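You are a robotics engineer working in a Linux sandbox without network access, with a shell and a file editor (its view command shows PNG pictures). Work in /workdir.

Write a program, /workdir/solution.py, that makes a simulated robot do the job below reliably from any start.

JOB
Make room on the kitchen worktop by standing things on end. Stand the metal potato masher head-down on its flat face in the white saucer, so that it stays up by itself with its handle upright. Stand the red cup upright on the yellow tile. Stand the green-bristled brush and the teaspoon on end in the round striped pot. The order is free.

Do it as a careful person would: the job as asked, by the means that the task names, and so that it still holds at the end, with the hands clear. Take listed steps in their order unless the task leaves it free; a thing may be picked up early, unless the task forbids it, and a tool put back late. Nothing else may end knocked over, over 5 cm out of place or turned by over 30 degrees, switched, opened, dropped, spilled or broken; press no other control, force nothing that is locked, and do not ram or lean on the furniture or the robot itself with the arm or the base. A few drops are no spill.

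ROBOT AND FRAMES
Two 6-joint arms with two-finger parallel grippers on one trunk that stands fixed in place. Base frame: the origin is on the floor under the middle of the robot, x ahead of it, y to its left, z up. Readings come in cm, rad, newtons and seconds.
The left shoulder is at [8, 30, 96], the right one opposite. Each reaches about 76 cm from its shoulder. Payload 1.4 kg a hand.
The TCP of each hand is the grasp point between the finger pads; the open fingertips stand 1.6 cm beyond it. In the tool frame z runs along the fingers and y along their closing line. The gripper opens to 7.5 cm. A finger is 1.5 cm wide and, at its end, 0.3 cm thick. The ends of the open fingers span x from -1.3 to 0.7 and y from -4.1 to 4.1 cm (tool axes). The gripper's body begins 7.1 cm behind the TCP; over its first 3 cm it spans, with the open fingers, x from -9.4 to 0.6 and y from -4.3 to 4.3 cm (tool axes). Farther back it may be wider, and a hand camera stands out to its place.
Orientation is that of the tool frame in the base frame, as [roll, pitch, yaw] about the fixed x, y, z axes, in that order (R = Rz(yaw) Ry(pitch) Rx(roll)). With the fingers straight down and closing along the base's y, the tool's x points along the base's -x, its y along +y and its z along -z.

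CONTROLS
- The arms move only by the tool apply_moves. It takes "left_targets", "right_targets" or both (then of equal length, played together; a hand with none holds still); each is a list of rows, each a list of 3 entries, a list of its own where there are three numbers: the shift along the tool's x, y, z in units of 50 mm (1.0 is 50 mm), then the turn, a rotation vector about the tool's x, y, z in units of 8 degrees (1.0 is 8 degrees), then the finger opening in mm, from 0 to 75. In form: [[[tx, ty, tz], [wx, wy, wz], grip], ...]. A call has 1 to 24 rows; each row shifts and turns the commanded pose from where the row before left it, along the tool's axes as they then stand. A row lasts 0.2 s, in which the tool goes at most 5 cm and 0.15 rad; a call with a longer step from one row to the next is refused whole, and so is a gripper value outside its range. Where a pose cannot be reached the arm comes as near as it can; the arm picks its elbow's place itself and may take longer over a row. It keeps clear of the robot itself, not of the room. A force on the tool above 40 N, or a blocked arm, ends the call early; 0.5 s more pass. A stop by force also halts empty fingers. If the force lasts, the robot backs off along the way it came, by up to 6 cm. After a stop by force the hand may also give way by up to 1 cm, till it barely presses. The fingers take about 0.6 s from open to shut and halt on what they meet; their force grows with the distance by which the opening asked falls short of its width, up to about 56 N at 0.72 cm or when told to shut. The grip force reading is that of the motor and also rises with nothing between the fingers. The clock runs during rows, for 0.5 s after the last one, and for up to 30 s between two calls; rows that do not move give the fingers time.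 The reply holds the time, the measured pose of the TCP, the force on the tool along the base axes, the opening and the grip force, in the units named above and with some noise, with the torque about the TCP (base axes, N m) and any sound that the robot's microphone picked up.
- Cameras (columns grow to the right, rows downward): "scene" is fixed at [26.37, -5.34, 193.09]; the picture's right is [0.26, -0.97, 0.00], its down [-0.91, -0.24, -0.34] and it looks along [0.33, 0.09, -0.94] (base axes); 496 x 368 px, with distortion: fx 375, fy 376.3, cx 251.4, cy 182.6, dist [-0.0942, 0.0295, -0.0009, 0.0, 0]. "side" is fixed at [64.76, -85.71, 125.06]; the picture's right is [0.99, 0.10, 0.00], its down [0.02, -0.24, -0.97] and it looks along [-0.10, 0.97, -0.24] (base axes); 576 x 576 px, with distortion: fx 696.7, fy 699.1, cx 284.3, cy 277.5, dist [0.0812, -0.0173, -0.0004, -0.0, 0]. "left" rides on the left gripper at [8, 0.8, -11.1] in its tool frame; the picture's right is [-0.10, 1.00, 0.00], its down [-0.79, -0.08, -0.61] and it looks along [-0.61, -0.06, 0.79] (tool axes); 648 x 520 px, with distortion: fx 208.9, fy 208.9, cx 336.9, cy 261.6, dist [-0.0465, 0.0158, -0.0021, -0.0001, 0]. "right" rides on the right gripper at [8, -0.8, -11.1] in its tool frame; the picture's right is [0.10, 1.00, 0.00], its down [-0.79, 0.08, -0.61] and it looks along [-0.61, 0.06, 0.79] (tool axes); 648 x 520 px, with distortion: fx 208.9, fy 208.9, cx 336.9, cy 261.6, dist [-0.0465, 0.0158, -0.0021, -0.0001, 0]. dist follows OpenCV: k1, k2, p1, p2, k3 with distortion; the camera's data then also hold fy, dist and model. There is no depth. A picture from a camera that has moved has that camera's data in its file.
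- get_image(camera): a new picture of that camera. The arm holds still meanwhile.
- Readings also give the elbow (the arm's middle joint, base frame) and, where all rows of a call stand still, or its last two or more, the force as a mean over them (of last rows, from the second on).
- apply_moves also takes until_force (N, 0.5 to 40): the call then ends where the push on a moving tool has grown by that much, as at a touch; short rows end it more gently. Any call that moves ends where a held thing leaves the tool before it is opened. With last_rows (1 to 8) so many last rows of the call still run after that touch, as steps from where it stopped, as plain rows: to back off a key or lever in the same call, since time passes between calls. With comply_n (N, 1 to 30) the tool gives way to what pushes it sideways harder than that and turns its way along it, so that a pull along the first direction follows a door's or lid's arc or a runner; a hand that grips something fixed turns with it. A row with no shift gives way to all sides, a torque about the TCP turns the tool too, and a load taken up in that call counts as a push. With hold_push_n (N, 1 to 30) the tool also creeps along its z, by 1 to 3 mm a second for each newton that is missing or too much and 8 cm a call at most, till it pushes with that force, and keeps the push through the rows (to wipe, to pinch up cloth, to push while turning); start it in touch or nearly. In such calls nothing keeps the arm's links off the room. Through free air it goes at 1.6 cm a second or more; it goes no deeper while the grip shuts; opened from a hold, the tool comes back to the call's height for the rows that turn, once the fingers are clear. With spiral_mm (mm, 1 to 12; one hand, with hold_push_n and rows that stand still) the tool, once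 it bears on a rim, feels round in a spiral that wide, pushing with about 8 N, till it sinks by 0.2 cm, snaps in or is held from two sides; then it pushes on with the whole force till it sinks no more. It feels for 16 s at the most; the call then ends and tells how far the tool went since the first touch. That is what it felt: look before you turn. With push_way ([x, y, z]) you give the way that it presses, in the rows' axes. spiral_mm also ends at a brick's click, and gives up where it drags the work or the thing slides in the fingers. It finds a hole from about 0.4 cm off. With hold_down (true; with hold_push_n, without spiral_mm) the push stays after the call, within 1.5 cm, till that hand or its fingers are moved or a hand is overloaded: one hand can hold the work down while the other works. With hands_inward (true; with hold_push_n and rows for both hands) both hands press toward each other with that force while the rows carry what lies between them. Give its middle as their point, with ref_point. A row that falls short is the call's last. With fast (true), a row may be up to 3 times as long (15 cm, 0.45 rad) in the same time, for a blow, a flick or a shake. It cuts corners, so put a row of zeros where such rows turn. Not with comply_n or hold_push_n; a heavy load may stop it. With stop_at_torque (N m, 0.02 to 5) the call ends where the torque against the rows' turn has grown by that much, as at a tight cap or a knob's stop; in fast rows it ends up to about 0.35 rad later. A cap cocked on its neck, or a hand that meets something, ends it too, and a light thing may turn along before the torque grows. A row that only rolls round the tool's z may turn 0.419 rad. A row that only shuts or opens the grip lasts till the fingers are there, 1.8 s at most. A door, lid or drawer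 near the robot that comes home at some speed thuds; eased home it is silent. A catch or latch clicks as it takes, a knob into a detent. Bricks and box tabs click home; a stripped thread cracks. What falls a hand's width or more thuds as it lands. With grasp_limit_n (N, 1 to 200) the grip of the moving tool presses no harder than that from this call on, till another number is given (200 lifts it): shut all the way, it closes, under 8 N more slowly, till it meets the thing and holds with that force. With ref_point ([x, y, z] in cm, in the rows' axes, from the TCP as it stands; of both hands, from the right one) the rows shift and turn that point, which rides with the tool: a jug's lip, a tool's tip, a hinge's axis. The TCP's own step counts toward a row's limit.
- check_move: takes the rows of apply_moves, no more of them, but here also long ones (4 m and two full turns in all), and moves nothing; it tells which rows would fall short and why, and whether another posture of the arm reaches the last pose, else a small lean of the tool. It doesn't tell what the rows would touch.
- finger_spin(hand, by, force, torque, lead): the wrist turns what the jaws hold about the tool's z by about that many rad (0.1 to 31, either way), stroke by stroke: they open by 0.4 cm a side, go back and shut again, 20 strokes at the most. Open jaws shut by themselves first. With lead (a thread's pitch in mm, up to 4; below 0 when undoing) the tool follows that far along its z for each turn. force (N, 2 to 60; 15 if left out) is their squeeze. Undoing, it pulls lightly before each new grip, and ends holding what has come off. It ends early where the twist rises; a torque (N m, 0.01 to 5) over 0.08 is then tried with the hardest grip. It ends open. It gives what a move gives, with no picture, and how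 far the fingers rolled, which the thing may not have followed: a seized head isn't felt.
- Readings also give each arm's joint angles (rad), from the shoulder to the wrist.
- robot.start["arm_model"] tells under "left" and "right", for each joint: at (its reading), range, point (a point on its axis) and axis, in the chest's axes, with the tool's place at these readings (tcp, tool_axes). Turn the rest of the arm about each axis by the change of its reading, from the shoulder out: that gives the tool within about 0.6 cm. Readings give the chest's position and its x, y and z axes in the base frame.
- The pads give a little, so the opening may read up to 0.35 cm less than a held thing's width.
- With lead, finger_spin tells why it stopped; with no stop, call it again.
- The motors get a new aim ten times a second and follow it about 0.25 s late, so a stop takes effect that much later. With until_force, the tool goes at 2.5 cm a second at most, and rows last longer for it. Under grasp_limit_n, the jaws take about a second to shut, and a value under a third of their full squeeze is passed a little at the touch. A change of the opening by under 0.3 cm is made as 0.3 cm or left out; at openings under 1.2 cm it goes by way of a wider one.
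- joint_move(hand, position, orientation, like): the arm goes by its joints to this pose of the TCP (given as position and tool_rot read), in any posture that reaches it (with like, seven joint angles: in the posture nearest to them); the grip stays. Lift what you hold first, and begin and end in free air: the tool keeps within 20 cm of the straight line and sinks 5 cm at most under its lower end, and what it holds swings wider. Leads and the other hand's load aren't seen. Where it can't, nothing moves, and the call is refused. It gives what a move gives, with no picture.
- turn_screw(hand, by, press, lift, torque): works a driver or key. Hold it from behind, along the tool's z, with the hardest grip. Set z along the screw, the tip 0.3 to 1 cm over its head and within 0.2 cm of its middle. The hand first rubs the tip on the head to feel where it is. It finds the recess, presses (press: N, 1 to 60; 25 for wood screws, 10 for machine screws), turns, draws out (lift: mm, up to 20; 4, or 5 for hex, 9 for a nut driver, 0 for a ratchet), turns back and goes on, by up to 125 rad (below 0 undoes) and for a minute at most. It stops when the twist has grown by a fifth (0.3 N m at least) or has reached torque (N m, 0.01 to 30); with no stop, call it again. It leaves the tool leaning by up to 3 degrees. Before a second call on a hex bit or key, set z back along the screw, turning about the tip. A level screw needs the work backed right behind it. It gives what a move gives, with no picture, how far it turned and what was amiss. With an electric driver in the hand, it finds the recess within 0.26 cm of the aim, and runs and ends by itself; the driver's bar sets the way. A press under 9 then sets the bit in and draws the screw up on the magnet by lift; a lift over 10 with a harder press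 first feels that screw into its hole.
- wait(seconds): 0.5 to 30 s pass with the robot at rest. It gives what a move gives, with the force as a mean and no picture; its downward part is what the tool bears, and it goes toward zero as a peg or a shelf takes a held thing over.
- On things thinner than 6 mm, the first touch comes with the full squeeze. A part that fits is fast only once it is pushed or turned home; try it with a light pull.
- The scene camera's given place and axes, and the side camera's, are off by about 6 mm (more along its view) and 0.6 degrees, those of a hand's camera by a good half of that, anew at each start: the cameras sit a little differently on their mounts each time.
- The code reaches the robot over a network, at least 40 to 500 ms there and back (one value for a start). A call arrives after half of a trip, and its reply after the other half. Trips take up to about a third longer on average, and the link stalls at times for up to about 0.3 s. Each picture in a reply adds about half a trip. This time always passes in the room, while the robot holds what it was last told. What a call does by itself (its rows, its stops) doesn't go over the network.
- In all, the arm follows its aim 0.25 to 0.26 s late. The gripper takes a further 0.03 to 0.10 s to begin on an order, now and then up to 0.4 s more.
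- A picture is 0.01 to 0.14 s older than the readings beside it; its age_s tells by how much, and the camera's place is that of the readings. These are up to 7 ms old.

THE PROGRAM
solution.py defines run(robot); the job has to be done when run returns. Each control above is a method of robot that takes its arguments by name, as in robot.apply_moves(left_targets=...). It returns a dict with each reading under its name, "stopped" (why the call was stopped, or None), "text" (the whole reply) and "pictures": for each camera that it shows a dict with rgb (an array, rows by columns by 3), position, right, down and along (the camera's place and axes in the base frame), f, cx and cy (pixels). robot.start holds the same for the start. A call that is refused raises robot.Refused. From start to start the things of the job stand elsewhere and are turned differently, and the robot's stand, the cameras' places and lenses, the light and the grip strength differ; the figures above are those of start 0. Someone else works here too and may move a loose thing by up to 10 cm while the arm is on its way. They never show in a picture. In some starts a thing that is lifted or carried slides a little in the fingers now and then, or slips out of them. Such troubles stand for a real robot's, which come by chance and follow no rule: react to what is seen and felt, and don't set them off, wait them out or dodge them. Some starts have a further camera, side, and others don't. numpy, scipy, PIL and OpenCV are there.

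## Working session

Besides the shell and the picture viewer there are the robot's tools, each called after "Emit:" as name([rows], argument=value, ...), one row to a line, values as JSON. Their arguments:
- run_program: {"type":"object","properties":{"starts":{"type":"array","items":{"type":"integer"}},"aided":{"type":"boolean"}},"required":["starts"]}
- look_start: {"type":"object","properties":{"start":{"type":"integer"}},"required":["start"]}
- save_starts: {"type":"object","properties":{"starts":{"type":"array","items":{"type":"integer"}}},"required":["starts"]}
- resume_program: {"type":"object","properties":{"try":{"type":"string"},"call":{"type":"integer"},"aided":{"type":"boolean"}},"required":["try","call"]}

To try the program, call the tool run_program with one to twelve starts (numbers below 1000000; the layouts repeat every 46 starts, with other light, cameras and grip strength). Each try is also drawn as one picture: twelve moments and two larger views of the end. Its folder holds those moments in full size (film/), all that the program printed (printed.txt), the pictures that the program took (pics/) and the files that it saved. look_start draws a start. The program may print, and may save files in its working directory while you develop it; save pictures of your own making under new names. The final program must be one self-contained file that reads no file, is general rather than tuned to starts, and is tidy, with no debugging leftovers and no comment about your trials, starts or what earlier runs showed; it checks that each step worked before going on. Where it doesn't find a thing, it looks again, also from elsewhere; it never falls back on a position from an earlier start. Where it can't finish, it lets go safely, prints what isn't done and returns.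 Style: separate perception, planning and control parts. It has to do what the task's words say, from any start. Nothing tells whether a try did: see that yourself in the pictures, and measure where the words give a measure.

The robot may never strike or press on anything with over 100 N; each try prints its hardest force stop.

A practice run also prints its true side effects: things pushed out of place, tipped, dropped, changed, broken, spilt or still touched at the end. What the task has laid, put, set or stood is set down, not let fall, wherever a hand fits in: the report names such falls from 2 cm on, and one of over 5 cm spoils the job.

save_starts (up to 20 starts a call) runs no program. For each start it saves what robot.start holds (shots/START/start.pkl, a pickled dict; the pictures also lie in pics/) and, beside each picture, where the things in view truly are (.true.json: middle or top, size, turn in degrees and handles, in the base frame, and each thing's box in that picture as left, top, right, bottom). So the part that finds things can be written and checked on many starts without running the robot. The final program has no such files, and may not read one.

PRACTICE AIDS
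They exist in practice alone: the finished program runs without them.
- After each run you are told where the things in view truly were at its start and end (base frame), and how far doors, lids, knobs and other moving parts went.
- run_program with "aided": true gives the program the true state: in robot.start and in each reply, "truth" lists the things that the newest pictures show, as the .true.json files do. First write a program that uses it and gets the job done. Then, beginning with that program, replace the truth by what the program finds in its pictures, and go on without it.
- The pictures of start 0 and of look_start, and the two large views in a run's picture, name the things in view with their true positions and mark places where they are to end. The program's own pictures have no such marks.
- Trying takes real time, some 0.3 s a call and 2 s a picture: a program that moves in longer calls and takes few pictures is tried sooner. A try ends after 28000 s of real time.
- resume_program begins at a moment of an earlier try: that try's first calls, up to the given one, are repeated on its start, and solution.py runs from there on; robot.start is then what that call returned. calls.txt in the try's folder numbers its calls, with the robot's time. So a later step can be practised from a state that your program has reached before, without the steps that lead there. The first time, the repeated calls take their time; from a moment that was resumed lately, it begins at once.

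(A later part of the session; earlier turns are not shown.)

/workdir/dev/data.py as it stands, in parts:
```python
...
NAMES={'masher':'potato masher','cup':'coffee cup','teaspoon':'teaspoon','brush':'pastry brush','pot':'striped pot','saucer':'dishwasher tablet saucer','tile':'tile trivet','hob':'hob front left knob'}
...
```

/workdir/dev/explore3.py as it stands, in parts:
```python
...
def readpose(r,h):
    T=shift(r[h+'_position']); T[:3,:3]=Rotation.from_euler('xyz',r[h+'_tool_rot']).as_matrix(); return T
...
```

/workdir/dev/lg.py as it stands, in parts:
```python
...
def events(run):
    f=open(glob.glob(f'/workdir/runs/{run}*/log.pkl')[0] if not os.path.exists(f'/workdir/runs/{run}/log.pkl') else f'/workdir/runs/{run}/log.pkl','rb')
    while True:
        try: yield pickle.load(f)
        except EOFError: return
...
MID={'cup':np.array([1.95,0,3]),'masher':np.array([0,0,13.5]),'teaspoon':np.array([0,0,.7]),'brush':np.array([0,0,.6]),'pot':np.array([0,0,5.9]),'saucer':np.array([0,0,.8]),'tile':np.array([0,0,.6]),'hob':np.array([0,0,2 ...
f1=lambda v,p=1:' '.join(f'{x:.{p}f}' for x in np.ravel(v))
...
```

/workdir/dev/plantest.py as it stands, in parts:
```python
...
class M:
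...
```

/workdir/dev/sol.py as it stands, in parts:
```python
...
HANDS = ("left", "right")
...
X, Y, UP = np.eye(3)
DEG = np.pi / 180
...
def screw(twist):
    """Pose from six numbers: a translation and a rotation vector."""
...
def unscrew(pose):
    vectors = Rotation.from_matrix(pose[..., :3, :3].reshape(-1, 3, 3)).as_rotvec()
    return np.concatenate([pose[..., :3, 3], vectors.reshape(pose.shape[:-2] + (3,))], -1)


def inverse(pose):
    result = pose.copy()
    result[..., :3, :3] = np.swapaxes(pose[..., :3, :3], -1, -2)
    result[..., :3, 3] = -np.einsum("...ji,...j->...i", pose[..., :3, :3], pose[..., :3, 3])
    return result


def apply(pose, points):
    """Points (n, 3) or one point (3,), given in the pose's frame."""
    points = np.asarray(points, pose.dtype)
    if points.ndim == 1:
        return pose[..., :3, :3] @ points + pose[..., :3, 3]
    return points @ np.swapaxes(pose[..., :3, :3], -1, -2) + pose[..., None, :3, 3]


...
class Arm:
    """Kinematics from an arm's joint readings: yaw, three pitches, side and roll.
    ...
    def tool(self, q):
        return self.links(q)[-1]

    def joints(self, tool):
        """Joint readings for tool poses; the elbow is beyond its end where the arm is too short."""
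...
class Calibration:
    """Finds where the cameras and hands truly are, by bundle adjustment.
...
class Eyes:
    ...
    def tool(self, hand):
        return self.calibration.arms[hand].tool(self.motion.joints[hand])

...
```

```bash
cd /workdir; cat src/p8*.py src/p9*.py; cat dev/logger.py dev/build.sh dev/mos.py dev/lg.py
```

```text
# ======================================================================
# Control: moving the arms and the fingers
# ======================================================================

class Motion:
    """Moves the arms, in terms of their joint readings, and works the fingers.

    aim and opening are what is commanded, joints and width what is read.
    """

    ROWS, ROW_LIMITS = 23, (3.0, 0.12)

    def __init__(self, robot):
        self.robot = robot
        self.arms = {hand: Arm(hand) for hand in HANDS}
        self.joints, self.width = {}, {}
        self.aim = self._read(robot.start)
        self.opening = {hand: 7.5 for hand in HANDS}

    def _read(self, reply):
        poses = {}
        for hand in HANDS:
            poses[hand] = shift(reply[hand + "_position"])
            poses[hand][:3, :3] = Rotation.from_euler("xyz", reply[hand + "_tool_rot"]).as_matrix()
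            self.joints[hand] = self.arms[hand].joints(poses[hand])
            self.width[hand] = reply[hand + "_grip_width"]
        return poses

    def _play(self, hand, poses, openings):
        """One call, with a row for each pose."""
        steps = unscrew(inverse(np.concatenate([[self.aim[hand]], poses[:-1]])) @ poses)
        rows = [[(step[:3] / 5).tolist(), (step[3:] / (8 * DEG)).tolist(), 10 * float(opening)]
                for step, opening in zip(steps, np.broadcast_to(openings, len(steps)))]
        try:
            reply = self.robot.apply_moves(**{hand + "_targets": rows})
        except self.robot.Refused as refusal:
            raise Setback(f"a move was refused: {refusal}") from refusal
        read = self._read(reply)
        note("move", hand, poses[-1], rows[-1][2], reply)
        self.opening[hand] = rows[-1][2] / 10
        self.aim[hand] = read[hand] if reply["stopped"] else poses[-1]
        if reply["stopped"]:
            raise Setback(f"the {hand} arm was stopped: {reply['stopped']}")

    def travel(self, hand, corners, pace=1.0):
        """Go straight in joint space from corner to corner, easing in and out."""
        arm = self.arms[hand]
        for goal in np.clip(corners, arm.LOW, arm.HIGH):
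            start = arm.joints(self.aim[hand])
            poses = arm.tool(np.linspace(start, goal, 21))
            steps = np.linalg.norm(unscrew(inverse(poses[:-1]) @ poses[1:]).reshape(-1, 2, 3), axis=2)
            rows = 20 * np.max(steps / self.ROW_LIMITS) * np.pi / 2 / pace
            calls = int(rows // self.ROWS) + 1
            shares = np.sin(np.linspace(0, np.pi / 2, int(rows / calls) + 2)[1:, None]) ** 2
            for call in range(calls):
                path = start + (goal - start) * (call + shares) / calls
                self._play(hand, arm.tool(path), self.opening[hand])

    def miss(self, hand, q):
        return offset(*self.arms[hand].tool([q, self.joints[hand]]))

    def step(self, hand, q):
        """A short, slow move that allows for how far the soft joints lag at present."""
        aimed = self.arms[hand].joints(self.aim[hand])
        self.travel(hand, [aimed + np.clip(q - self.joints[hand], -0.3, 0.3)], pace=0.3)

    def settle(self, hand, q, tolerance=0.2):
        for _ in range(3):
            if self.miss(hand, q) > tolerance:
                self.step(hand, q)

    def rests_at(self, hand, q):
        """Whether an arm, found at these joint readings, has stood still since its last ones."""
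        still = self.miss(hand, q) < 0.08
        self.joints[hand] = q
        return still

    def _fingers(self, hand, openings):
        self._play(hand, np.tile(self.aim[hand], (len(openings), 1, 1)), openings)

    def spread(self, hand, opening):
        if abs(opening - self.opening[hand]) > 0.3:
            self._fingers(hand, [opening])

    def grip(self, hand, width):
        """Close in slowly on something about so wide, then squeeze."""
        self._fingers(hand, list(np.arange(self.opening[hand], max(width, 1.2) - 0.3, -0.4)[1:]) + [0, 0])

    def release(self, hand, opening):
        """Ease the squeeze, then open slowly."""
        first = min(max(self.width[hand], 0.9) + 0.3, opening)
        self._fingers(hand, list(np.arange(first, opening - 0.3, 0.5)) + [opening, opening])


class Handler:
    """Picks things up and sets them down, watching as it goes."""

    PACE_WITH_LOAD = 0.7

    def __init__(self, motion, eyes):
        self.motion, self.eyes, self.world = motion, eyes, eyes.world
        self.rests = {hand: arm.joints(tool_pose([30, 47 * arm.side, 113], 35 * DEG * arm.side, 45 * DEG))
                      for hand, arm in motion.arms.items()}

    def arm(self, hand):
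        return self.eyes.calibration.arms[hand]

    def go(self, hand, q):
        """Travel along a free route."""
        space = Space(self.eyes, hand)
        route = space.route(self.motion.joints[hand], q, self.motion.width[hand])
        if route is None:
            raise Setback(f"no free way for the {hand} arm")
        self.motion.travel(hand, route[1:], self.PACE_WITH_LOAD if space.load else 1.0)

    def rest(self, hand):
        if self.motion.miss(hand, self.rests[hand]) > 3:
            self.go(hand, self.rests[hand])

    def glide(self, hand, goal, settle=False):
        """Move the tool straight to a pose, in short steps that each correct the last."""
        start = self.eyes.tool(hand)
        count = int(offset(start, goal, 20) / 2.2) + 1
        shares = np.arange(1, count + 1)[:, None] / count
        path = self.arm(hand).joints(start @ screw(shares * unscrew(inverse(start) @ goal)))
        if self.arm(hand).leeway(path).min() < -0.01:
            raise Setback(f"out of the {hand} arm's reach")
        for q in path:
            self.motion.step(hand, q)
            if self.motion.miss(hand, q) > 1.5:
                raise Setback(f"something is in the way of the {hand} hand")
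        if settle:
            self.motion.settle(hand, path[-1])

    def watch(self, hand, points, direction, screens=(), keep_off=None, unlike=()):
        """Bring a hand's camera to where it sees the points; false if there is no way."""
        space = Space(self.eyes, hand, keep_off)
        for q in space.viewpoints(points, direction, screens, unlike)[:6]:
            with contextlib.suppress(Setback):
                self.go(hand, q)
                return True
        return False

    def _sight(self, hand, thing, planned, *cameras):
        """Look at a thing that is about to be gripped."""
        self.eyes.look(hand, *cameras)
        if thing.lost or np.abs(thing.points() - thing.points(planned)).max() > 1.2:
            raise Setback(f"the {thing.name} is not where it was")

    def pick(self, hand, thing, hold):
        planned = thing.pose
        self.rest(opposite(hand))
        self.motion.spread(hand, 7.5)
        self.go(hand, self.arm(hand).joints(planned @ hold.tools @ shift(0, 0, -APPROACH)))
        self._sight(hand, thing, planned, "scene")
        self.motion.spread(hand, spread_for(hold.width))
        try:
            self.glide(hand, thing.pose @ hold.tools @ shift(0, 0, -2.5), settle=True)
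            self._sight(hand, thing, planned)
            self.glide(hand, thing.pose @ hold.tools @ shift(0, 0, -0.7))
            self.glide(hand, thing.pose @ hold.tools, settle=True)
            self.motion.grip(hand, hold.width)
        except Setback:
            self.back_off(hand, spread_for(hold.width))
            raise
        along, _, deeper = origin(inverse(self.eyes.tool(hand)) @ thing.pose @ hold.tools)
        thing.hand, thing.grasp = hand, shift(along, 0, deeper) @ inverse(hold.seated)
        note("gripped", thing.name, hand, self.motion.width[hand], self.eyes.tool(hand), thing.grasp)
        self.glide(hand, shift(LIFT * UP) @ self.eyes.tool(hand))
        self.check_load(thing, hand, "scene")

    def check_load(self, thing, *cameras):
        """Measure how a thing sits in the hand."""
        views = self.eyes.look(*cameras)
        if not self.world.follow_grasp(thing, views, self.eyes.tool(thing.hand)):
            raise Setback(f"the {thing.name} is not seen in the hand")

    def back_off(self, hand, opening):
        """Open the fingers and draw them back along themselves."""
        self.motion.release(hand, opening)
        self.glide(hand, self.eyes.tool(hand) @ shift(0, 0, -RETREAT))

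    def _placement(self, thing, place, width):
        """The tool pose with which to set the held thing down."""
        seated = inverse(thing.grasp)[None]
        hold = Hold(seated, seated, np.array([width]), np.zeros(1), np.zeros(1))
        rest = Body.centres(self.arm(opposite(thing.hand)).links(self.rests[opposite(thing.hand)]), 7.5)
        tools = best_placements(Space(self.eyes, thing.hand, rest), thing, place, hold,
                                self.motion.joints[thing.hand])[1]
        if not len(tools):
            raise Setback(f"the {thing.name} can't be set down as it sits in the hand")
        return tools[0]

    def _watch_placing(self, thing, down, rise):
        """Bring the free hand's camera to see a placing from the side."""
        hand, other = thing.hand, opposite(thing.hand)
        path = np.array([shift(rise * UP) @ down, down, down @ shift(0, 0, -RETREAT)])
        balls = Body.centres(self.arm(hand).links(self.arm(hand).joints(path)), 3.0)
        points = apply(path[:2] @ thing.grasp, thing.shape.hull[:12]).reshape(-1, 3)
        side = unit(np.cross(down[:3, 2], UP) + 0.01 * Y)
        side *= np.sign(side @ (self.arm(other).base - origin(down)))
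        points = points[points[:, 2] > self.world.rim_around(points)]
        self.watch(other, points, side + 0.5 * UP, self.world.screens(), balls.reshape(-1, 3))

    def put(self, thing, place, width):
        hand, other = thing.hand, opposite(thing.hand)
        lifted = shift(place.rise * UP)

        def corrected():
            """The tool pose, as thing and base are now known to be."""
            if place.base is not None and place.base.lost:
                raise Setback(f"the {place.base.name} is not where it was")
            return shift(place.centre) @ stance @ inverse(thing.grasp)

        for _ in range(4):
            down = self._placement(thing, place, width)
            stance = shift(-place.centre) @ down @ thing.grasp
            if offset(self.eyes.tool(hand), lifted @ down) > 4:
                self.rest(other)
            self.go(hand, self.arm(hand).joints(lifted @ down))
            self._watch_placing(thing, down, place.rise)
            self.check_load(thing, other, hand, "scene")
            if offset(corrected(), down) < 2:
                break
        else:
            raise Setback(f"the {thing.name} keeps shifting")
        self.glide(hand, lifted @ corrected(), settle=True)
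        self.glide(hand, shift((place.rise - 2) * UP) @ corrected(), settle=True)
        self.check_load(thing, other, hand)
        self.glide(hand, shift(-0.1 * UP) @ corrected(), settle=True)
        pose = self.eyes.tool(hand) @ thing.grasp
        note("release", thing.name, pose)
        self.world.set_down(thing, pose, place.base)
        self.back_off(hand, spread_for(width))


# ======================================================================
# The job
# ======================================================================

class Job:
    """Surveys the worktop, then stands each thing in its place until all are seen there."""

    ATTEMPTS = 6

    def __init__(self, robot):
        self.motion = Motion(robot)
        self.eyes = Eyes(robot, self.motion)
        self.world = self.eyes.world
        self.handler = Handler(self.motion, self.eyes)
        self.planner = Planner(self.eyes, self.handler.rests)
        self.things = [self.world.masher, self.world.cup, self.world.spoon, self.world.brush]
        self.visited = {hand: [] for hand in HANDS}

    def view_from(self, hand, points, direction):
        """Take a hand to a new viewpoint."""
        if self.handler.watch(hand, points, direction, unlike=self.visited[hand]):
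            self.visited[hand].append(self.motion.joints[hand])

    def survey(self):
        for hand, arm in self.motion.arms.items():
            raised = tool_pose([29, 30 * arm.side, max(100, self.motion.aim[hand][2, 3])], 0, 0)
            self.motion.travel(hand, [arm.joints(raised), self.handler.rests[hand]])
        self.eyes.picture("scene")
        for hand, arm in self.motion.arms.items():
            self.eyes.picture(hand)
            for ahead, aside, direction in ((60, 15, (-1, 1, 1)), (45, 15, (-0.3, 0, 1)),
                                            (65, -5, (-1, 0, 0.5)), (50, 0, (-1, -0.5, 1)),
                                            (75, 10, (-1, 0, 0.3))):
                patch = ring(12, WORKTOP, 8)[0] + [ahead, aside * arm.side, 0]
                self.view_from(hand, patch, np.array(direction) * [1, arm.side, 1])
                self.eyes.picture(hand)
            self.handler.rest(hand)
        self.eyes.calibrate()

    def seek(self, thing):
        """Look for a thing from more and more places."""
        random = np.random.default_rng(len(self.eyes.calibration.views))
        for hand in HANDS * 3:
            if not thing.lost:
                return
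            if any(other.hand == hand for other in self.things):
                continue
            centre = np.r_[random.uniform((45, -25), (70, 25)), WORKTOP]
            if thing.pose is not None and random.uniform() < 0.7:
                centre = origin(thing.pose) * (1, 1, 0) + WORKTOP * UP
            self.view_from(hand, ring(12, 0, 8)[0] + centre, UP + random.normal(size=3) / 2)
            self.eyes.look(hand)
            self.handler.rest(hand)
            self.eyes.look("scene")
        if thing.lost:
            raise Setback(f"the {thing.name} is not to be found")

    def move(self, thing):
        """Take a thing to its berth, or to a layby from which it can get there."""
        for needed in (self.world.hob, berth(self.world, thing).base, thing):
            self.seek(needed)
        if self.world.in_place(thing):
            return
        plans = self.planner.plans(thing, may_detour=True)
        if not plans:
            raise Setback(f"no way to take the {thing.name}")
        plan = plans[0]
        note("plan", thing.name, plan.hand, plan.hold, plan.place.base is not None)
        self.handler.pick(plan.hand, thing, plan.hold)
        self.handler.put(thing, plan.place, plan.hold.width)
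        self.eyes.look(*HANDS)

    def recover(self):
        """Get the hands empty and out of the way, and look anew."""
        for thing in self.things:
            if thing.hand:
                hand = thing.hand
                thing.pose, thing.hand = self.eyes.tool(hand) @ thing.grasp, None
                thing.lost, thing.views = True, []
                with contextlib.suppress(Setback):
                    self.handler.back_off(hand, 4.0)
        for hand in HANDS:
            with contextlib.suppress(Setback):
                self.handler.rest(hand)
        self.eyes.look("scene")

    def run(self):
        self.survey()
        attempts = dict.fromkeys(self.things, 0)
        while True:
            due = [thing for thing in self.things
                   if not self.world.in_place(thing) and attempts[thing] < self.ATTEMPTS]
            if not due:
                break
            attempts[due[0]] += 1
            try:
                self.move(due[0])
            except Setback as setback:
                print(f"Setback: {setback}.")
                note("setback", str(setback))
                self.recover()
        self.recover()
        undone = [thing.name for thing in self.things if not self.world.in_place(thing)]
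        print("Not done: " + ", ".join(undone) if undone else "All four things stand in their places.")


def run(robot):
    Job(robot).run()


# ---- dev only
import pickle as _pk, time as _tm, traceback as _tb, resource as _rs
_F=open('log.pkl','wb')
def note(kind,*a):
    if kind=='picture':
        c,v,t=a; a=(c,dict(given=v.given,pose=v.pose,joints=v.joints,focal=v.focal,centre=v.centre,dist=v.dist,wood=v.wood,hidden=np.packbits(v.hidden),jpg=cv2.imencode('.png',v.rgb)[1]),t)
    if kind=='move': a=a[:3]+({k:x for k,x in a[3].items() if k!='pictures'},)
    if kind=='plan': a=a[:2]+(vars(a[2]),)+a[3:]
    _pk.dump((kind,_tm.process_time(),a),_F); _F.flush()
def run(robot):
    j=Job(robot); adj=j.eyes.calibration.adjust
    def adjust(t):
        adj(t); C=j.eyes.calibration; note('cal',C.errors,[v.pose for v in C.views],len(C.matches),C.mounts)
    j.eyes.calibration.adjust=adjust
    try: j.run()
    finally: print('cpu',round(_tm.process_time()),'MB',_rs.getrusage(0).ru_maxrss//1024)
#!/bin/bash
cd /workdir; cat src/p*.py > dev/sol.py; cat dev/sol.py dev/logger.py $1 > solution.py; python3 -m pyflakes solution.py 2>/dev/null; python3 -c "import ast;ast.parse(open('solution.py').read())"
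from lg import *
cv2.setNumThreads(1); S=SH['teaspoon']
def mosaic(views,low,high,others,CELL=.25):
    x,y=np.meshgrid(np.arange(low[0],high[0],CELL),np.arange(low[1],high[1],CELL),indexing='ij')
    places=np.stack([x,y,np.full(x.shape,91.8)],-1); total=np.zeros(x.shape); weight=np.zeros(x.shape)
    for v in views:
        uv=v.project(places); flat=cv2.remap(v.rgb,uv,None,cv2.INTER_LINEAR,borderMode=cv2.BORDER_REPLICATE)
        odd=np.linalg.norm(np.log((flat+20.)/(cv2.medianBlur(flat,25)+20.)),axis=2)
        free=np.uint8(~v.hidden)
        for pts in others:
            if apply(inverse(v.pose),pts)[:,2].min()>1:
                m=np.zeros_like(free); cv2.fillConvexPoly(m,cv2.convexHull(np.int32(v.project(pts))),1); free&=1-cv2.dilate(m,np.ones((5,5),np.uint8))
        rays=origin(v.pose)-places; d=np.linalg.norm(rays,axis=-1)
        w=cv2.remap(free,uv,None,cv2.INTER_NEAREST)*np.minimum(v.focal[0]*rays[...,2]/d**2/3,1)**2
        total+=w*np.clip(odd/.3-.3,0,1); weight+=w
    return np.float32(total/(weight+.2))
def match(M,low,CELL=.25):
    ax=np.arange(-40,41)*CELL; pts=np.stack(grid(ax,ax,[.7]),1); res=[]; angles=np.arange(0,360,6)*DEG
    for a in angles:
        p=apply(turn('z',-a),pts); d=np.min([S.distance(p*[1,1,0]+[0,0,z]) for z in(.2,.7,1.1)],0).reshape(81,81); x=p[:,0].reshape(81,81)
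        f=lambda k:cv2.filter2D(M,-1,np.float32(k/k.sum()),borderType=cv2.BORDER_CONSTANT)
        res.append(f((d<.1)&(x>2.4))*.6+f((d<.1)&(x<2.4))*.4-f((d>.7)&(d<1.8))*1.5)
    return np.array(res),angles
if __name__=='__main__':
  ims=[]
  for run in ('3','5','12','18'):
    V,T,_=survey('008_start'+run); P=tpose('teaspoon',T['teaspoon']); hob=np.array(T[NAMES['hob']]['centre'][:2]); low,high=hob+(-14.5,-74),hob+(33,-4.8)
    others=[apply(tpose(k,T[NAMES[k]]),SH[k].hull) for k in NAMES if k not in('hob','teaspoon')]
    for name,vs in (('all',V),('scene',V[:1])):
        t=time.time(); M=mosaic(vs,low,high,others); R,ang=match(M,low); t=time.time()-t
        k,i,j=np.unravel_index(R.argmax(),R.shape); x,y=np.meshgrid(np.arange(M.shape[0])*.25+low[0],np.arange(M.shape[1])*.25+low[1],indexing='ij')
        far=np.hypot(x-P[0,3],y-P[1,3])>10
        print(run,name,f1([x[i,j]-P[0,3],y[i,j]-P[1,3],(ang[k]/DEG-T['teaspoon']['yaw']+180)%360-180]),'score',f1([R.max(),(R*far).max()],2),f1(t))
        ims.append(np.repeat(np.uint8(M[::-1,::-1,None]*255),3,2))
  save('z',tile(ims,4))
from data import *
def events(run):
    f=open(glob.glob(f'/workdir/runs/{run}*/log.pkl')[0] if not os.path.exists(f'/workdir/runs/{run}/log.pkl') else f'/workdir/runs/{run}/log.pkl','rb')
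    while True:
        try: yield pickle.load(f)
        except EOFError: return
def mkview(c,d):
    v=View.__new__(View); v.camera=c; v.rgb=cv2.imdecode(d['jpg'],1); v.hidden=np.unpackbits(d['hidden'])[:v.rgb.size//3].reshape(v.rgb.shape[:2])>0
    for k in('given','pose','joints','focal','centre','dist','wood'): setattr(v,k,d[k])
    v.maps={}; v.slack=np.zeros(6); v.features=[]; return v
MID={'cup':np.array([1.95,0,3]),'masher':np.array([0,0,13.5]),'teaspoon':np.array([0,0,.7]),'brush':np.array([0,0,.6]),'pot':np.array([0,0,5.9]),'saucer':np.array([0,0,.8]),'tile':np.array([0,0,.6]),'hob':np.array([0,0,2])}
f1=lambda v,p=1:' '.join(f'{x:.{p}f}' for x in np.ravel(v))
def timeline(run,what='mpsfg',t0=0,t1=1e9):
    T={}; t=0; call=0; npic=-1; last={}; A={h:Arm(h) for h in HANDS}; arms=dict(A)
    for kind,cpu,a in events(run):
        o=None
        def err(name,P):
            if NAMES[name] not in T: return '?'
            e=T[NAMES[name]]; return f1(apply(P,MID[name])-e['centre'])+(f" y{(np.arctan2(P[1,0],P[0,0])/DEG-e['yaw']+180)%360-180:.0f}" if name not in('pot','saucer','hob') else '')
        if kind=='move':
            h,aim,g,r=a; t=r['time']; call+=1; P=readpose(r,h); last[h]=P; tw=unscrew(inverse(P)@aim); Q=arms[h].tool(A[h].joints(P))
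            if 'm' in what: o=f"#{call} {h[0]} {f1(origin(Q))} lag {f1(origin(aim)-origin(P))} {f1(tw[3:]/DEG)} g{g:.0f}/{r[h+'_grip_width']} F{f1(r[h+'_force'],0)} {r['stopped'] or ''}"
        elif kind=='cal': arms={h:Arm(h,a[0][Calibration.SPAN[h]][:12]) for h in HANDS}
        elif kind=='picture':
            npic+=1; call+=1; ch=''
            for e in a[2] or []:
                if e['name'] in NAMES.values() and 'centre' in e:
                    if e['name'] in T and np.abs(np.subtract(T[e['name']]['centre'],e['centre'])).max()>.25: ch+=f" {e['name'][-6:]}->{f1(e['centre'])} y{e['yaw']:.0f}"
                    T[e['name']]=e
            if 'p' in what or ch and 'c' in what: o=f"pic{npic} {a[0]}{ch}"
        elif kind in('search','follow'):
            if kind[0] in what: o=f"{kind} {a[0]} err {err(a[0],a[1])} q {f1(a[2:5],2)}"
        elif kind=='grasp':
            if 'g' in what: o=f"grasp {a[0]} err {err(a[0],a[1])} q {f1(a[2:5],2)} d {f1(a[5][:3])} {f1(a[5][3:]/DEG,0)} tilt {np.arccos(abs(a[1][2,2 if a[0] in ('cup','masher') else 0]))/DEG:.0f}"
        elif kind=='plan': H=a[2]; o=f"PLAN {a[0]} {a[1]} cost {H['cost']:.1f} {'berth' if a[3] else 'layby'} tcp {f1(origin(H['tools']))} z {f1(H['tools'][:3,2],2)}"
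        elif kind=='gripped': o=f"GRIPPED {a[0]} w{a[2]} err {err(a[0],a[3]@a[4])}"
        elif kind=='release': o=f"RELEASE {a[0]} at {f1(origin(a[1]))}"
        elif kind=='fingers': o=f"fingers {a[0]} {f1(origin(a[1]),2)} q {f1(a[2:],2)}" if 's' in what else None
        else: o=f"{kind.upper()} {a}"
        if o and t0<=t<=t1: print(f'{t:.0f} {o}')

def survey(run,upto=None):
    """views up to the first calibration (or picture number), with calibrated poses, and truth"""
    V=[]; T={}
    for kind,cpu,a in events(run):
        if kind=='picture':
            v=mkview(a[0],a[1]); V.append(v)
            for e in a[2] or []:
                if 'centre' in e: T[e['name']]=e
            v.T=dict(T)
        if kind=='cal':
            for v,p in zip(V,a[1]): v.pose=p
            if upto is None or len(V)>upto: return V,T,a
    return V,T,None
if __name__=='__main__': timeline(sys.argv[1],sys.argv[2],*map(float,sys.argv[3:]))
```

```bash
cd /workdir; export OMP_NUM_THREADS=1 OPENBLAS_NUM_THREADS=1; cat dev/data.py dev/common.py dev/hy.py dev/plantest.py; cat > dev/ba1.py <<'E'
from lg import *
for run in ('3','5','12','18'):
    first=None; pics=[]; 
    for kind,cpu,a in events('008_start'+run):
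        if kind=='picture': pics.append((a[0],a[1]['joints'],a[1]['given']))
        if kind=='cal':
            if first is None: first=a; n0=len(pics)
            last=a
    E=first[0]; M=first[3]; d=[]; ang=[]
    for (c,q,g),P in list(zip(pics,last[1]))[n0:]:
        if c in HANDS:
            e=E[Calibration.SPAN[c]]; Q=Arm(c,e[:12]).tool(q)@M[c]@screw(e[12:])
            d.append(np.linalg.norm(apply(Q,25*UP)-apply(P,25*UP))); ang.append(np.linalg.norm(unscrew(inverse(Q)@P)[3:])/DEG)
    print(run,len(d),'cm pct50,90,100',f1(np.percentile(d,[50,90,100]),2),'deg',f1(np.percentile(ang,[50,90,100]),2),'scene',f1(unscrew(inverse(first[1][0])@last[1][0])*[1,1,1,57,57,57],2))
E
cd dev; python3 ba1.py
```

```text
from cal1 import *
NAMES={'masher':'potato masher','cup':'coffee cup','teaspoon':'teaspoon','brush':'pastry brush','pot':'striped pot','saucer':'dishwasher tablet saucer','tile':'tile trivet','hob':'hob front left knob'}
SH={s.name:s for s in (f() for f in (masher_shape,cup_shape,spoon_shape,brush_shape,pot_shape,saucer_shape,tile_shape,hob_shape))}
def tpose(name,t):
    T=shift(*t['centre'][:2],91)
    if name in('hob','pot','saucer'): return T
    return T@turn('z',t['yaw']*DEG)@shift(-1.95*(name=='cup'),0,0)
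RUNS=('006_start9','006_start10','005_start7','005_start13','005_start3')
def oldrun(run):
    C=pickle.load(open(f'../runs/{run}/cal.pkl','rb')); n=int(run.split('start')[1])
    for v in C.views:
        v.maps={}
        v.hidden[:]=False
        if v.camera in HANDS:
            v.hide_blocks([apply(inverse(C.mount(v.camera)),b) for b in Body.blocks(7.5)])
            v.hide_balls(Body.centres(C.arms[v.camera].links(v.joints),7.5)[Body.LINKS],Body.RADII[Body.LINKS])
        v.balance(np.array([5,.17,.25],np.float32))
        v.true={k:tpose(k,t) for k in NAMES for t in (v.truth or []) if t['name']==NAMES[k]}
    return C
def draw(v,shape,T,size=300,pad=1.25):
    loc=inverse(v.pose)@T; c=origin(inverse(loc)); P,Tn,A,B,N=shape.edges.transpose(1,0,2); ray=P-c
    n=np.cross(Tn,ray); d=np.linalg.norm(n,axis=1); n=n/d[:,None]; ext=np.hypot((A*n).sum(1),(B*n).sum(1)); ext=ext/np.sqrt(np.maximum(1-(ext/d)**2,.1))
    vis=(N*ray).sum(1)<=0; uv=v.pixels(apply(loc,P+n*ext[:,None]))[vis]
    lo,hi=uv.min(0),uv.max(0); s=size/max((hi-lo).max()*pad,20); m=(lo+hi)/2
    M=np.array([[s,0,size/2-s*m[0]],[0,s,size/2-s*m[1]]],float)
    rgb=np.where(v.hidden[...,None],v.rgb//2+np.array([0,0,60],np.uint8),v.rgb)
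    im=cv2.warpAffine(rgb,M,(size,size),flags=cv2.INTER_CUBIC)
    for p in uv: cv2.circle(im,tuple(np.rint((M@np.r_[p,1])*16).astype(int).tolist()),18,(0,255,255),-1,cv2.LINE_AA,4)
    return np.ascontiguousarray(im[::-1,::-1]) if v.camera in HANDS else im
import pickle, json, numpy as np, cv2, glob, os
def load(n): return pickle.load(open(f'/workdir/shots/{n}/start.pkl','rb'))
def truth(n):
    return {t['name']:t for t in json.load(open(f'/workdir/shots/{n}/pics/000_scene.true.json'))['things']}
def starts(): return sorted(int(os.path.basename(p)) for p in glob.glob('/workdir/shots/*'))
def save(name,rgb): cv2.imwrite(f'/workdir/view/{name}.png',np.ascontiguousarray(rgb[:,:,::-1]))
def tile(ims,cols):
    h=max(i.shape[0] for i in ims); w=max(i.shape[1] for i in ims)
    rows=(len(ims)+cols-1)//cols
    out=np.zeros((rows*h,cols*w,3),np.uint8)
    for k,i in enumerate(ims): out[k//cols*h:k//cols*h+i.shape[0],k%cols*w:k%cols*w+i.shape[1]]=i
    return out
def ortho(v,z=91.,x0=85,y0=45,w=850,h=520,s=.1):
    c,r=np.meshgrid(np.arange(w),np.arange(h)); X=np.stack([x0-r*s,y0-c*s,np.full(c.shape,z)],-1)
    return cv2.remap(v.rgb,v.project(X),None,cv2.INTER_CUBIC)
from lg import *
D={}
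for run in sys.argv[1:]:
    A={h:Arm(h) for h in HANDS}; prev={}; rows={h:[] for h in HANDS}
    for kind,cpu,a in events(run):
        if kind=='move':
            h,aim,g,r=a; c=A[h].joints(aim); m=A[h].joints(readpose(r,h))
            rows[h].append(np.r_[c,m,r['time'],g,r[h+'_grip_width'],bool(r['stopped']),m])
        if kind=='picture' and a[0] in HANDS and rows[a[0]]: rows[a[0]][-1][16:]=a[1]['joints']
    for h in HANDS: D[run,h]=np.array(rows[h])
pickle.dump(D,open('hy.pkl','wb'))
from data import *
import sol
sol.note=lambda *a:None
MOUNTS={'left':screw([8.04,0.79,-11.09,-0.4965,-0.5473,1.6014]),'right':screw([8.04,-0.78,-11.11,-0.5336,-0.4838,1.4153])}
PARK={h:Arm(h).joints(tool_pose([30,s*47,113],s*35*DEG,45*DEG)) for h,s in(('left',1),('right',-1))}
class M:
    joints=dict(PARK); width={h:7.5 for h in HANDS}
W=World()
def setup(n):
    e=Eyes.__new__(Eyes); e.world=W; e.motion=M; e.calibration=Calibration(MOUNTS); t=truth(n)
    for th in [W.hob]+W.loose:
        th.pose=tpose(th.name,t[NAMES[th.name]]) if NAMES[th.name] in t else None; th.lost=False; th.hand=None
    return e
if __name__=='__main__':
  for n in eval(sys.argv[1]):
    e=setup(n); out=f'{n:2d}'; t0=time.time(); P=Planner(e,PARK)
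    for th in (W.masher,W.cup,W.spoon,W.brush):
      out+=' |'
      for k in range(3):
        pl=P.plans(th,k==0)
        if not pl: out+=f' {th.name[:3]} NONE'; th.pose=shift(75,23,191); break
        pl=pl[0]; H=pl.hold; h=pl.hand
        down=best_placements(Space(e,h),th,pl.place,H[None])[1][0]
        g=th.pose@H.tools; p=origin(H.tools@shift(0,0,1))
        th.pose=down@inverse(H.seated); sk=np.linalg.norm(unscrew(H.tools@inverse(H.seated))[3:])/DEG
        if th in (W.masher,W.cup) and H.cost<2.5: out+=f'{h[0]}{H.cost:.1f}'
        else: out+=f' {h[0]}{H.cost:.1f} t{np.arccos(-g[2,2])/DEG:.0f}>{np.arccos(-down[2,2])/DEG:.0f}@{p[2] if th in(W.masher,W.cup) else p[0]:.1f}{"^" if down[2,0]>0 else ""}s{sk:.0f}'
        if pl.place.base: break
        out+=f' =>({th.pose[0,3]:.0f},{th.pose[1,3]:.0f},{np.arctan2(th.pose[1,0],th.pose[0,0])/DEG:.0f})'
    print(out,round(time.time()-t0),flush=True)
3 80 cm pct50,90,100 0.29 0.40 0.54 deg 0.33 0.47 0.59 scene -0.15 -0.34 -0.87 -0.16 0.06 0.07
5 66 cm pct50,90,100 0.25 0.40 0.53 deg 0.39 0.54 0.72 scene -0.90 -1.36 -0.21 -0.58 0.35 0.01
12 47 cm pct50,90,100 0.20 0.25 0.33 deg 0.27 0.43 0.51 scene -0.06 -0.50 -0.11 -0.30 0.07 0.04
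18 89 cm pct50,90,100 0.23 0.36 0.43 deg 0.39 0.56 0.63 scene -0.82 -0.57 -0.53 -0.30 0.44 -0.10
```

```bash
cd /workdir/dev; export OMP_NUM_THREADS=1 OPENBLAS_NUM_THREADS=1; python3 lg.py 008_start5 cg 0 520 | cut -c1-170 | head -40; echo; python3 lg.py 008_start18 cg 0 600 | cut -c1-170 | head -40
```

```text
117 PLAN masher left cost 1.1 berth tcp 0.0 0.0 20.0 z -0.95 0.31 -0.09
174 GRIPPED masher w0.43 err 0.3 0.1 0.0 y161
177 pic16 left masher->62.1 2.1 107.2 y-19
177 grasp masher err 2.4 -0.6 0.2 y179 q 0.64 0.28 0.50 d 0.6 0.1 -0.6 2 -28 -1 tilt 27
177 SETBACK ("the masher can't be set down as it sits in the hand",)
200 pic18 scene masher->61.7 2.9 104.5 y-22
226 PLAN masher left cost 0.2 berth tcp 0.0 0.0 15.5 z 0.97 0.00 -0.26
263 GRIPPED masher w0.43 err -0.1 0.2 0.0 y2
266 pic24 left masher->61.7 3.0 107.0 y-21
266 grasp masher err 0.5 -0.2 -0.1 y-0 q 0.45 0.41 0.64 d -0.0 0.0 0.7 1 -4 -0 tilt 3
266 SETBACK ("the masher can't be set down as it sits in the hand",)
289 pic26 scene masher->61.5 3.1 104.5 y-20
289 PLAN masher left cost 0.2 berth tcp 0.0 0.0 15.5 z -0.97 0.00 -0.26
325 GRIPPED masher w0.43 err -0.2 0.0 0.0 y-177
328 pic30 left masher->61.6 3.0 107.1 y-17
328 grasp masher err -0.5 0.2 1.2 y-179 q 0.40 0.45 0.91 d -0.9 0.0 -0.6 -1 -2 1 tilt 2
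356 pic32 right masher->75.2 21.0 104.8 y-5 saucer->75.2 26.7 91.8 y-91
356 grasp masher err -0.4 0.4 4.4 y-179 q 1.13 0.17 0.47 d 0.9 -0.1 0.1 1 -10 -2 tilt 14
356 SETBACK ("the masher can't be set down as it sits in the hand",)
390 pic35 scene masher->74.1 20.4 104.5 y-5
390 PLAN masher left cost 0.4 berth tcp 0.0 0.0 15.5 z -0.96 -0.20 0.17
429 SETBACK ('the masher is not where it was',)
436 PLAN masher left cost 0.1 berth tcp 0.0 0.0 15.5 z -1.00 0.00 0.00
467 GRIPPED masher w0.43 err -0.2 0.1 -0.0 y-176
468 SETBACK ('something is in the way of the left hand',)
482 pic43 scene masher->73.7 20.4 104.5 y-1
482 PLAN masher left cost 0.1 berth tcp 0.0 0.0 15.5 z 1.00 0.00 0.00
514 GRIPPED masher w0.43 err -0.1 0.1 -0.0 y1
515 SETBACK ('something is in the way of the left hand',)

89 PLAN masher left cost 1.2 berth tcp 0.0 0.0 21.5 z 0.95 -0.31 0.00
153 GRIPPED masher w0.45 err 0.2 -0.1 0.0 y-10
156 pic16 left masher->62.0 2.1 107.3 y-10
156 grasp masher err 0.3 0.1 -0.1 y-0 q 0.69 0.30 0.95 d 0.1 0.0 0.0 0 -0 0 tilt 1
156 SETBACK ('no free way for the left arm',)
182 pic18 scene masher->61.3 3.1 104.5 y-15
182 PLAN masher left cost 0.4 berth tcp 0.0 0.0 15.5 z -0.96 0.20 -0.17
229 GRIPPED masher w0.45 err -0.2 0.1 -0.0 y168
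230 SETBACK ('something is in the way of the left hand',)
245 pic22 scene masher->60.8 3.6 104.5 y-28
245 PLAN masher left cost 0.2 berth tcp 0.0 0.0 15.5 z -1.00 0.00 -0.09
294 GRIPPED masher w0.45 err 0.0 0.1 0.0 y179
296 SETBACK ('something is in the way of the left hand',)
310 pic26 scene masher->60.5 3.9 104.5 y-29
310 PLAN masher left cost 0.2 berth tcp 0.0 0.0 15.5 z -1.00 0.00 -0.09
360 GRIPPED masher w0.45 err -0.1 0.0 0.0 y179
361 SETBACK ('something is in the way of the left hand',)
375 pic30 scene masher->60.2 4.2 104.5 y-30
375 PLAN masher left cost 0.2 berth tcp 0.0 0.0 15.5 z 1.00 0.00 -0.09
420 GRIPPED masher w0.45 err -0.1 -0.1 0.0 y-2
422 SETBACK ('something is in the way of the left hand',)
436 pic34 scene masher->59.9 4.4 104.5 y-31
436 PLAN masher left cost 0.2 berth tcp 0.0 0.0 15.5 z 1.00 0.00 -0.09
477 GRIPPED masher w0.45 err -0.5 0.3 0.0 y-1
478 SETBACK ('something is in the way of the left hand',)
492 pic38 scene masher->59.7 4.7 104.5 y-32
492 PLAN cup right cost 0.4 berth tcp -0.1 -0.0 3.9 z 0.66 0.24 -0.71
521 GRIPPED cup w6.34 err -0.5 -0.9 0.0 y-32
524 pic42 right ee cup->63.2 -27.9 97.1 y-31
524 grasp cup err -1.0 -0.6 0.5 y-31 q 0.57 0.34 0.93 d 0.2 -0.0 -0.6 -1 -3 -0 tilt 3
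543 pic44 left ee cup->62.9 -7.3 97.0 y31
543 grasp cup err 0.4 -0.7 0.3 y-31 q 1.19 0.21 1.00 d -0.2 0.0 0.5 1 1 -1 tilt 3
552 SETBACK ('something is in the way of the right hand',)
572 pic47 scene ee cup->31.2 -47.8 111.4 y-26
```

```bash
cd /workdir/dev; export OMP_NUM_THREADS=1 OPENBLAS_NUM_THREADS=1; python3 lg.py 008_start5 mcgp 318 392 | cut -c1-170 | head -50; ls ../runs/008_start5; grep -i -n "slid\|slip\|moved\|someone" -r ../runs/008_start*/*.txt | cut -c1-250 | head
```

```text
321 #112 l 60.1 3.9 107.2 lag 0.3 -0.0 -0.2 -0.4 0.2 0.0 g40/4.0 F-5 2 -2 
322 #113 l 60.8 3.7 106.7 lag 0.2 -0.2 -0.2 -0.2 0.4 0.1 g40/4.0 F-4 4 -2 
323 #114 l 61.4 3.2 106.5 lag 0.2 -0.2 -0.3 -0.0 0.6 0.2 g40/4.0 F-5 4 -3 
325 #115 l 61.4 3.1 106.6 lag 0.2 -0.1 -0.3 -0.0 0.7 0.2 g0/0.43 F-4 3 -0 
325 GRIPPED masher w0.43 err -0.2 0.0 0.0 y-177
326 #116 l 61.2 3.2 107.0 lag 0.3 -0.2 0.8 -0.1 -1.2 -0.3 g0/0.43 F-4 3 -3 
328 #117 l 61.5 3.0 109.2 lag 0.2 -0.1 1.2 -0.1 -1.7 -0.3 g0/0.43 F-7 4 -5 
328 pic30 left masher->61.6 3.0 107.1 y-17
328 pic31 scene
328 grasp masher err -0.5 0.2 1.2 y-179 q 0.40 0.45 0.91 d -0.9 0.0 -0.6 -1 -2 1 tilt 2
341 #120 l 71.8 11.5 111.0 lag 0.5 0.3 0.1 -0.1 -0.5 -0.3 g0/0.43 F-8 2 -3 
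343 #121 l 74.9 21.6 111.0 lag 0.2 1.3 -2.1 -1.6 3.1 1.2 g0/0.43 F-2 -0 1 
349 #122 r 56.9 -42.0 107.2 lag 0.4 0.3 -0.2 -0.2 -0.3 -0.4 g75/7.51 F5 -2 3 
352 #123 r 70.8 -20.4 109.7 lag 0.4 0.5 -0.3 -0.4 -0.6 -0.6 g75/7.51 F-6 -1 -1 
356 #124 r 69.2 6.0 111.5 lag -0.1 0.5 -0.5 -0.2 -0.6 -0.1 g75/7.51 F-9 -5 -2 
356 pic32 right masher->75.2 21.0 104.8 y-5 saucer->75.2 26.7 91.8 y-91
356 pic33 left
356 pic34 scene
356 grasp masher err -0.4 0.4 4.4 y-179 q 1.13 0.17 0.47 d 0.9 -0.1 0.1 1 -10 -2 tilt 14
356 SETBACK ("the masher can't be set down as it sits in the hand",)
367 #128 l 75.0 22.4 109.0 lag 0.1 0.4 0.0 -0.4 0.0 0.4 g40/4.03 F2 -0 1 
368 #129 l 73.4 22.6 108.6 lag -0.1 0.4 1.1 -0.4 -1.2 0.3 g40/4.03 F10 -1 3 
370 #130 l 71.2 22.9 110.1 lag -0.0 0.3 1.0 -0.1 -1.1 0.3 g40/4.03 F13 -2 4 
371 #131 l 69.4 23.0 110.8 lag -0.2 0.1 1.0 0.1 -0.9 0.2 g40/4.03 F10 -2 5 
375 #132 l 56.8 41.0 103.9 lag -0.2 0.4 0.5 -0.5 -0.2 0.1 g40/4.03 F-2 -0 -1 
379 #133 l 30.4 46.8 112.9 lag -0.2 -0.0 -0.0 0.1 0.4 -0.0 g40/4.03 F2 0 2 
383 #134 r 70.3 -20.9 108.8 lag -0.3 -0.1 0.8 0.7 0.1 0.1 g75/7.51 F7 1 1 
387 #135 r 54.7 -42.1 106.2 lag -0.3 0.0 0.4 0.3 -0.0 0.3 g75/7.51 F1 0 -2 
390 #136 r 31.1 -46.6 112.5 lag -0.3 0.0 -0.2 0.3 0.6 0.5 g75/7.51 F2 -0 3 
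390 pic35 scene masher->74.1 20.4 104.5 y-5
390 PLAN masher left cost 0.4 berth tcp 0.0 0.0 15.5 z -0.96 -0.20 0.17
calls.txt
film
film.png
log.pkl
pics
printed.txt
solution.py
```

```bash
cd /workdir/dev; export OMP_NUM_THREADS=1 OPENBLAS_NUM_THREADS=1; cat > slide.py <<'E'
from lg import *
for run in sys.argv[1:]:
    A={h:Arm(h) for h in HANDS}; arms=dict(A); last={}; held=None; t=0; T={}; print('==',run); out=''
    for kind,cpu,a in events(run):
        if kind=='cal': arms={h:Arm(h,a[0][Calibration.SPAN[h]][:12]) for h in HANDS}
        if kind=='move':
            h,aim,g,r=a; t=r['time']; last[h]=A[h].joints(readpose(r,h))
            if r['stopped']: print(f'{t:.0f} STOP',r['stopped'])
            if held and h==held[1] and g>5: print(out); held=None
        if kind=='gripped': held=a[:2]; ref=apply(a[4],MID[a[0]]); out=f'{t:.0f} {a[0]} w{a[2]}:'; prev=None
        if kind=='picture':
            for e in a[2] or []:
                if held and e['name']==NAMES[held[0]]:
                    p=apply(inverse(arms[held[1]].tool(last[held[1]])),e['centre'])-ref
                    if prev is None or np.abs(p-prev).max()>.3: out+=f" [{t:.0f}: {f1(p)} t{e.get('tilt',0):.0f}]"; prev=p
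E
python3 slide.py 008_start3 008_start5 008_start12 008_start18 | grep -v ':$' | cut -c1-220
```

```text
== 008_start3
163 masher w0.45: [166: 0.1 -0.4 -0.3 t1] [193: -0.3 -0.1 -0.4 t1]
2534 teaspoon w0.0: [2537: 0.7 -2.9 3.2 t13]
2690 teaspoon w0.22: [2692: -44.3 -12.0 0.5 t13]
2799 teaspoon w0.0: [2802: 45.8 10.6 8.7 t13] [2847: 23.8 8.2 10.7 t13]
3101 brush w3.49: [3104: 0.3 -0.1 0.0 t0]
== 008_start5
174 masher w0.43: [177: 0.0 -0.3 -0.2 t1]
263 masher w0.43: [266: 0.0 -0.0 0.2 t1]
325 masher w0.43: [328: -0.0 0.0 0.2 t1] [356: 4.0 -0.3 1.3 t5]
568 cup w6.34: [571: 0.2 0.0 -0.2 t1]
774 teaspoon w0.0: [776: 50.3 12.3 12.1 t0] [806: 14.0 31.5 18.4 t0] [833: 1.7 25.8 28.4 t0]
913 teaspoon w0.0: [916: -59.3 -8.3 -12.3 t0] [941: 18.3 12.8 28.7 t0]
1137 teaspoon w0.0: [1139: -51.6 -7.3 -1.2 t0] [1170: 12.7 16.9 31.3 t0]
1255 brush w3.56: [1258: 0.1 -0.2 0.3 t1]
1333 brush w3.55: [1336: 0.2 -0.1 0.3 t1] [1368: 0.5 -0.2 0.2 t91]
== 008_start12
343 masher w0.43: [346: -0.0 -0.4 0.3 t1] [374: -0.5 -0.3 0.2 t2]
543 STOP stopped in row 4 (right hand): the held thing left the tool; the commanded pose is now the measured one
532 cup w6.26: [534: 0.2 -0.2 -0.3 t1]
655 cup w6.24: [658: 0.2 -0.2 -0.1 t0] [679: 0.1 -0.3 -0.6 t12]
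766 teaspoon w0.0: [769: 54.1 1.6 3.2 t0] [798: 21.5 20.9 17.2 t0]
1087 brush w2.35: [1089: 0.2 0.0 0.0 t0] [1114: 0.5 -0.3 -0.1 t81]
== 008_start18
153 masher w0.45: [156: -0.0 -0.0 -0.2 t1]
521 cup w6.34: [524: 0.2 1.1 -0.1 t1]
2110 teaspoon w0.0: [2112: 45.3 3.8 11.7 t0] [2145: 20.6 23.7 11.1 t0]
2248 teaspoon w0.0: [2251: 33.7 9.1 15.4 t0] [2286: 20.2 25.0 8.3 t0]
2637 teaspoon w0.0: [2640: 29.4 9.3 16.9 t0] [2678: 13.4 25.9 15.0 t0]
3045 brush w3.52: [3048: -0.0 0.1 0.2 t2] [3091: 0.0 -0.3 0.1 t100]
```

```bash
cd /workdir/dev; export OMP_NUM_THREADS=1 OPENBLAS_NUM_THREADS=1; python3 lg.py 008_start12 mcg 528 575 | cut -c1-170 | head -30; python3 - <<'E'
from lg import *
for run,t0,t1 in(('008_start5',324,345),('008_start12',531,545)):
  for kind,cpu,a in events(run):
    if kind=='move' and t0<a[3]['time']<t1: r=a[3]; print(r['time'],r[a[0]+'_grasp_force'],r[a[0]+'_wrist_torque'],[k for k in r if 'sound' in k], [l for l in r['text'].split('\n') if 'sound' in l or 'hear' in l]); txt=r['text']
print(txt)
E
cat ../runs/008_start12/printed.txt | head -20; head -5 ../runs/008_start12/calls.txt
```

```text
528 #194 r 46.7 -23.5 94.7 lag -0.1 0.1 -0.3 -0.2 0.4 0.7 g75/7.5 F3 -2 2 
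529 #195 r 46.4 -23.6 94.6 lag 0.2 -0.0 -0.0 0.1 0.2 0.1 g75/7.5 F-4 1 -2 
530 #196 r 46.7 -23.7 94.9 lag 0.2 -0.0 0.0 -0.0 -0.0 -0.2 g75/7.5 F-5 3 -2 
532 #197 r 46.8 -23.7 95.0 lag 0.2 0.0 -0.1 0.0 0.1 0.0 g0/6.26 F-4 1 -0 
532 GRIPPED cup w6.26 err -0.1 0.2 -0.0 y8
533 #198 r 46.5 -23.7 95.8 lag 0.4 0.0 0.6 0.6 -0.3 -0.9 g0/6.26 F-4 2 -4 
534 #199 r 46.8 -23.8 97.5 lag 0.3 0.0 1.2 1.0 -0.9 -1.4 g0/6.26 F0 0 -4 
534 pic45 right ee cup->46.6 -22.1 96.5 y93
534 grasp cup err 0.2 1.0 1.0 y8 q 1.05 0.21 0.92 d -0.8 -0.1 -0.0 -0 -8 0 tilt 7
543 #202 r 51.5 -23.8 99.1 lag 5.2 0.7 0.1 6.4 1.7 6.1 g0/0.0 F0 -1 0 stopped in row 4 (right hand): the held thing left the tool; the commanded pose is now the measured 
543 SETBACK ('the right arm was stopped: stopped in row 4 (right hand): the held thing left the tool; the commanded pose is now the measured one',)
545 #203 r 51.5 -23.8 99.1 lag -0.0 0.0 0.0 0.0 0.0 0.0 g40/4.0 F0 -1 -0 
547 #204 r 50.7 -25.1 99.4 lag 0.1 -0.0 1.0 0.4 -0.9 -0.9 g40/4.0 F1 -0 -2 
548 #205 r 50.2 -26.3 101.8 lag -0.1 -0.2 1.0 0.4 -0.9 -0.8 g40/4.0 F-3 2 -4 
550 #206 r 49.5 -27.9 103.2 lag -0.1 -0.1 0.9 0.5 -1.0 -0.7 g40/4.0 F0 1 -1 
553 #207 r 41.1 -39.5 108.6 lag -0.2 -0.1 0.3 0.7 -0.3 0.5 g40/4.0 F-0 1 -1 
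556 #208 r 29.9 -46.6 112.6 lag -0.1 -0.1 0.2 0.6 -0.2 0.5 g40/4.0 F2 -0 3 
556 pic47 scene ee cup->47.6 -23.8 94.0 y84
568 #210 l 57.2 40.4 109.9 lag 0.1 -0.3 0.0 0.6 -0.8 0.3 g40/4.05 F-3 -1 -0 
570 #211 l 63.0 34.7 113.9 lag 0.0 -0.4 0.3 -0.0 -0.6 0.8 g40/4.05 F-6 -2 -0 
325.3 55.5 [-0.04, -0.07, -0.02] [] []
326.5 56.3 [-0.07, -0.05, -0.04] [] []
328.1 55.7 [-0.02, -0.11, -0.04] [] []
340.6 55.8 [0.02, -0.08, 0.01] [] []
342.9 56.1 [-0.17, -0.03, -0.04] [] []
531.7 57.7 [0.03, -0.06, 0.01] [] []
532.9 57.9 [0.08, -0.01, 0.04] [] []
534.3 57.8 [0.02, -0.03, -0.01] [] []
543.1 44.4 [-0.01, 0.0, -0.01] [] []
time: 543.1
left_position: [30.16, 47.08, 112.91]
left_tool_rot: [3.14, 0.785, -2.529]
left_force: [0.5, -0.3, 1.1]
left_wrist_torque: [-0.02, -0.01, 0.05]
left_grip_width: 4.05
left_grasp_force: 0.1
left_joint angles: [-0.614, -0.326, 0.0, 1.641, 1.042, 1.573, -0.002]
left_elbow: [0.69, 26.3, 120.99]
right_position: [51.3, -24.06, 99.58]
right_tool_rot: [3.124, 0.855, -2.065]
right_force: [0.3, -0.9, 0.3]
right_wrist_torque: [-0.01, 0.0, -0.01]
right_grip_width: 0.0
right_grasp_force: 44.4
right_joint angles: [-0.066, 0.421, 0.0, 1.372, 0.922, 0.803, -0.977]
right_elbow: [18.8, -30.8, 120.12]
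right joints allow a turn about the tool's z of: [3.142, -1.047]
chest position: [-0.01, 0.01, 96.0]
chest axes: [[1.0, 0.0, 0.0], [0.0, 1.0, 0.0], [0.0, 0.0, 1.0]]
stopped in row 4 (right hand): the held thing left the tool; the commanded pose is now the measured one
Setback: something is in the way of the left hand.
Setback: something is in the way of the left hand.
Setback: something is in the way of the left hand.
Setback: something is in the way of the left hand.
Setback: the cup is not where it was.
Setback: the cup is not where it was.
Setback: the right arm was stopped: stopped in row 4 (right hand): the held thing left the tool; the commanded pose is now the measured one.
Setback: the teaspoon is not seen in the hand.
Setback: the teaspoon is not where it was.
Setback: no way to take the teaspoon.
Setback: no way to take the teaspoon.
Setback: no way to take the teaspoon.
Setback: no way to take the teaspoon.
Setback: out of the left arm's reach.
Setback: out of the left arm's reach.
Not done: teaspoon
cpu 567 MB 832
1 1.4 s apply_moves
2 4.8 s apply_moves
3 7.4 s apply_moves
4 10.8 s apply_moves
5 10.9 s get_image
```

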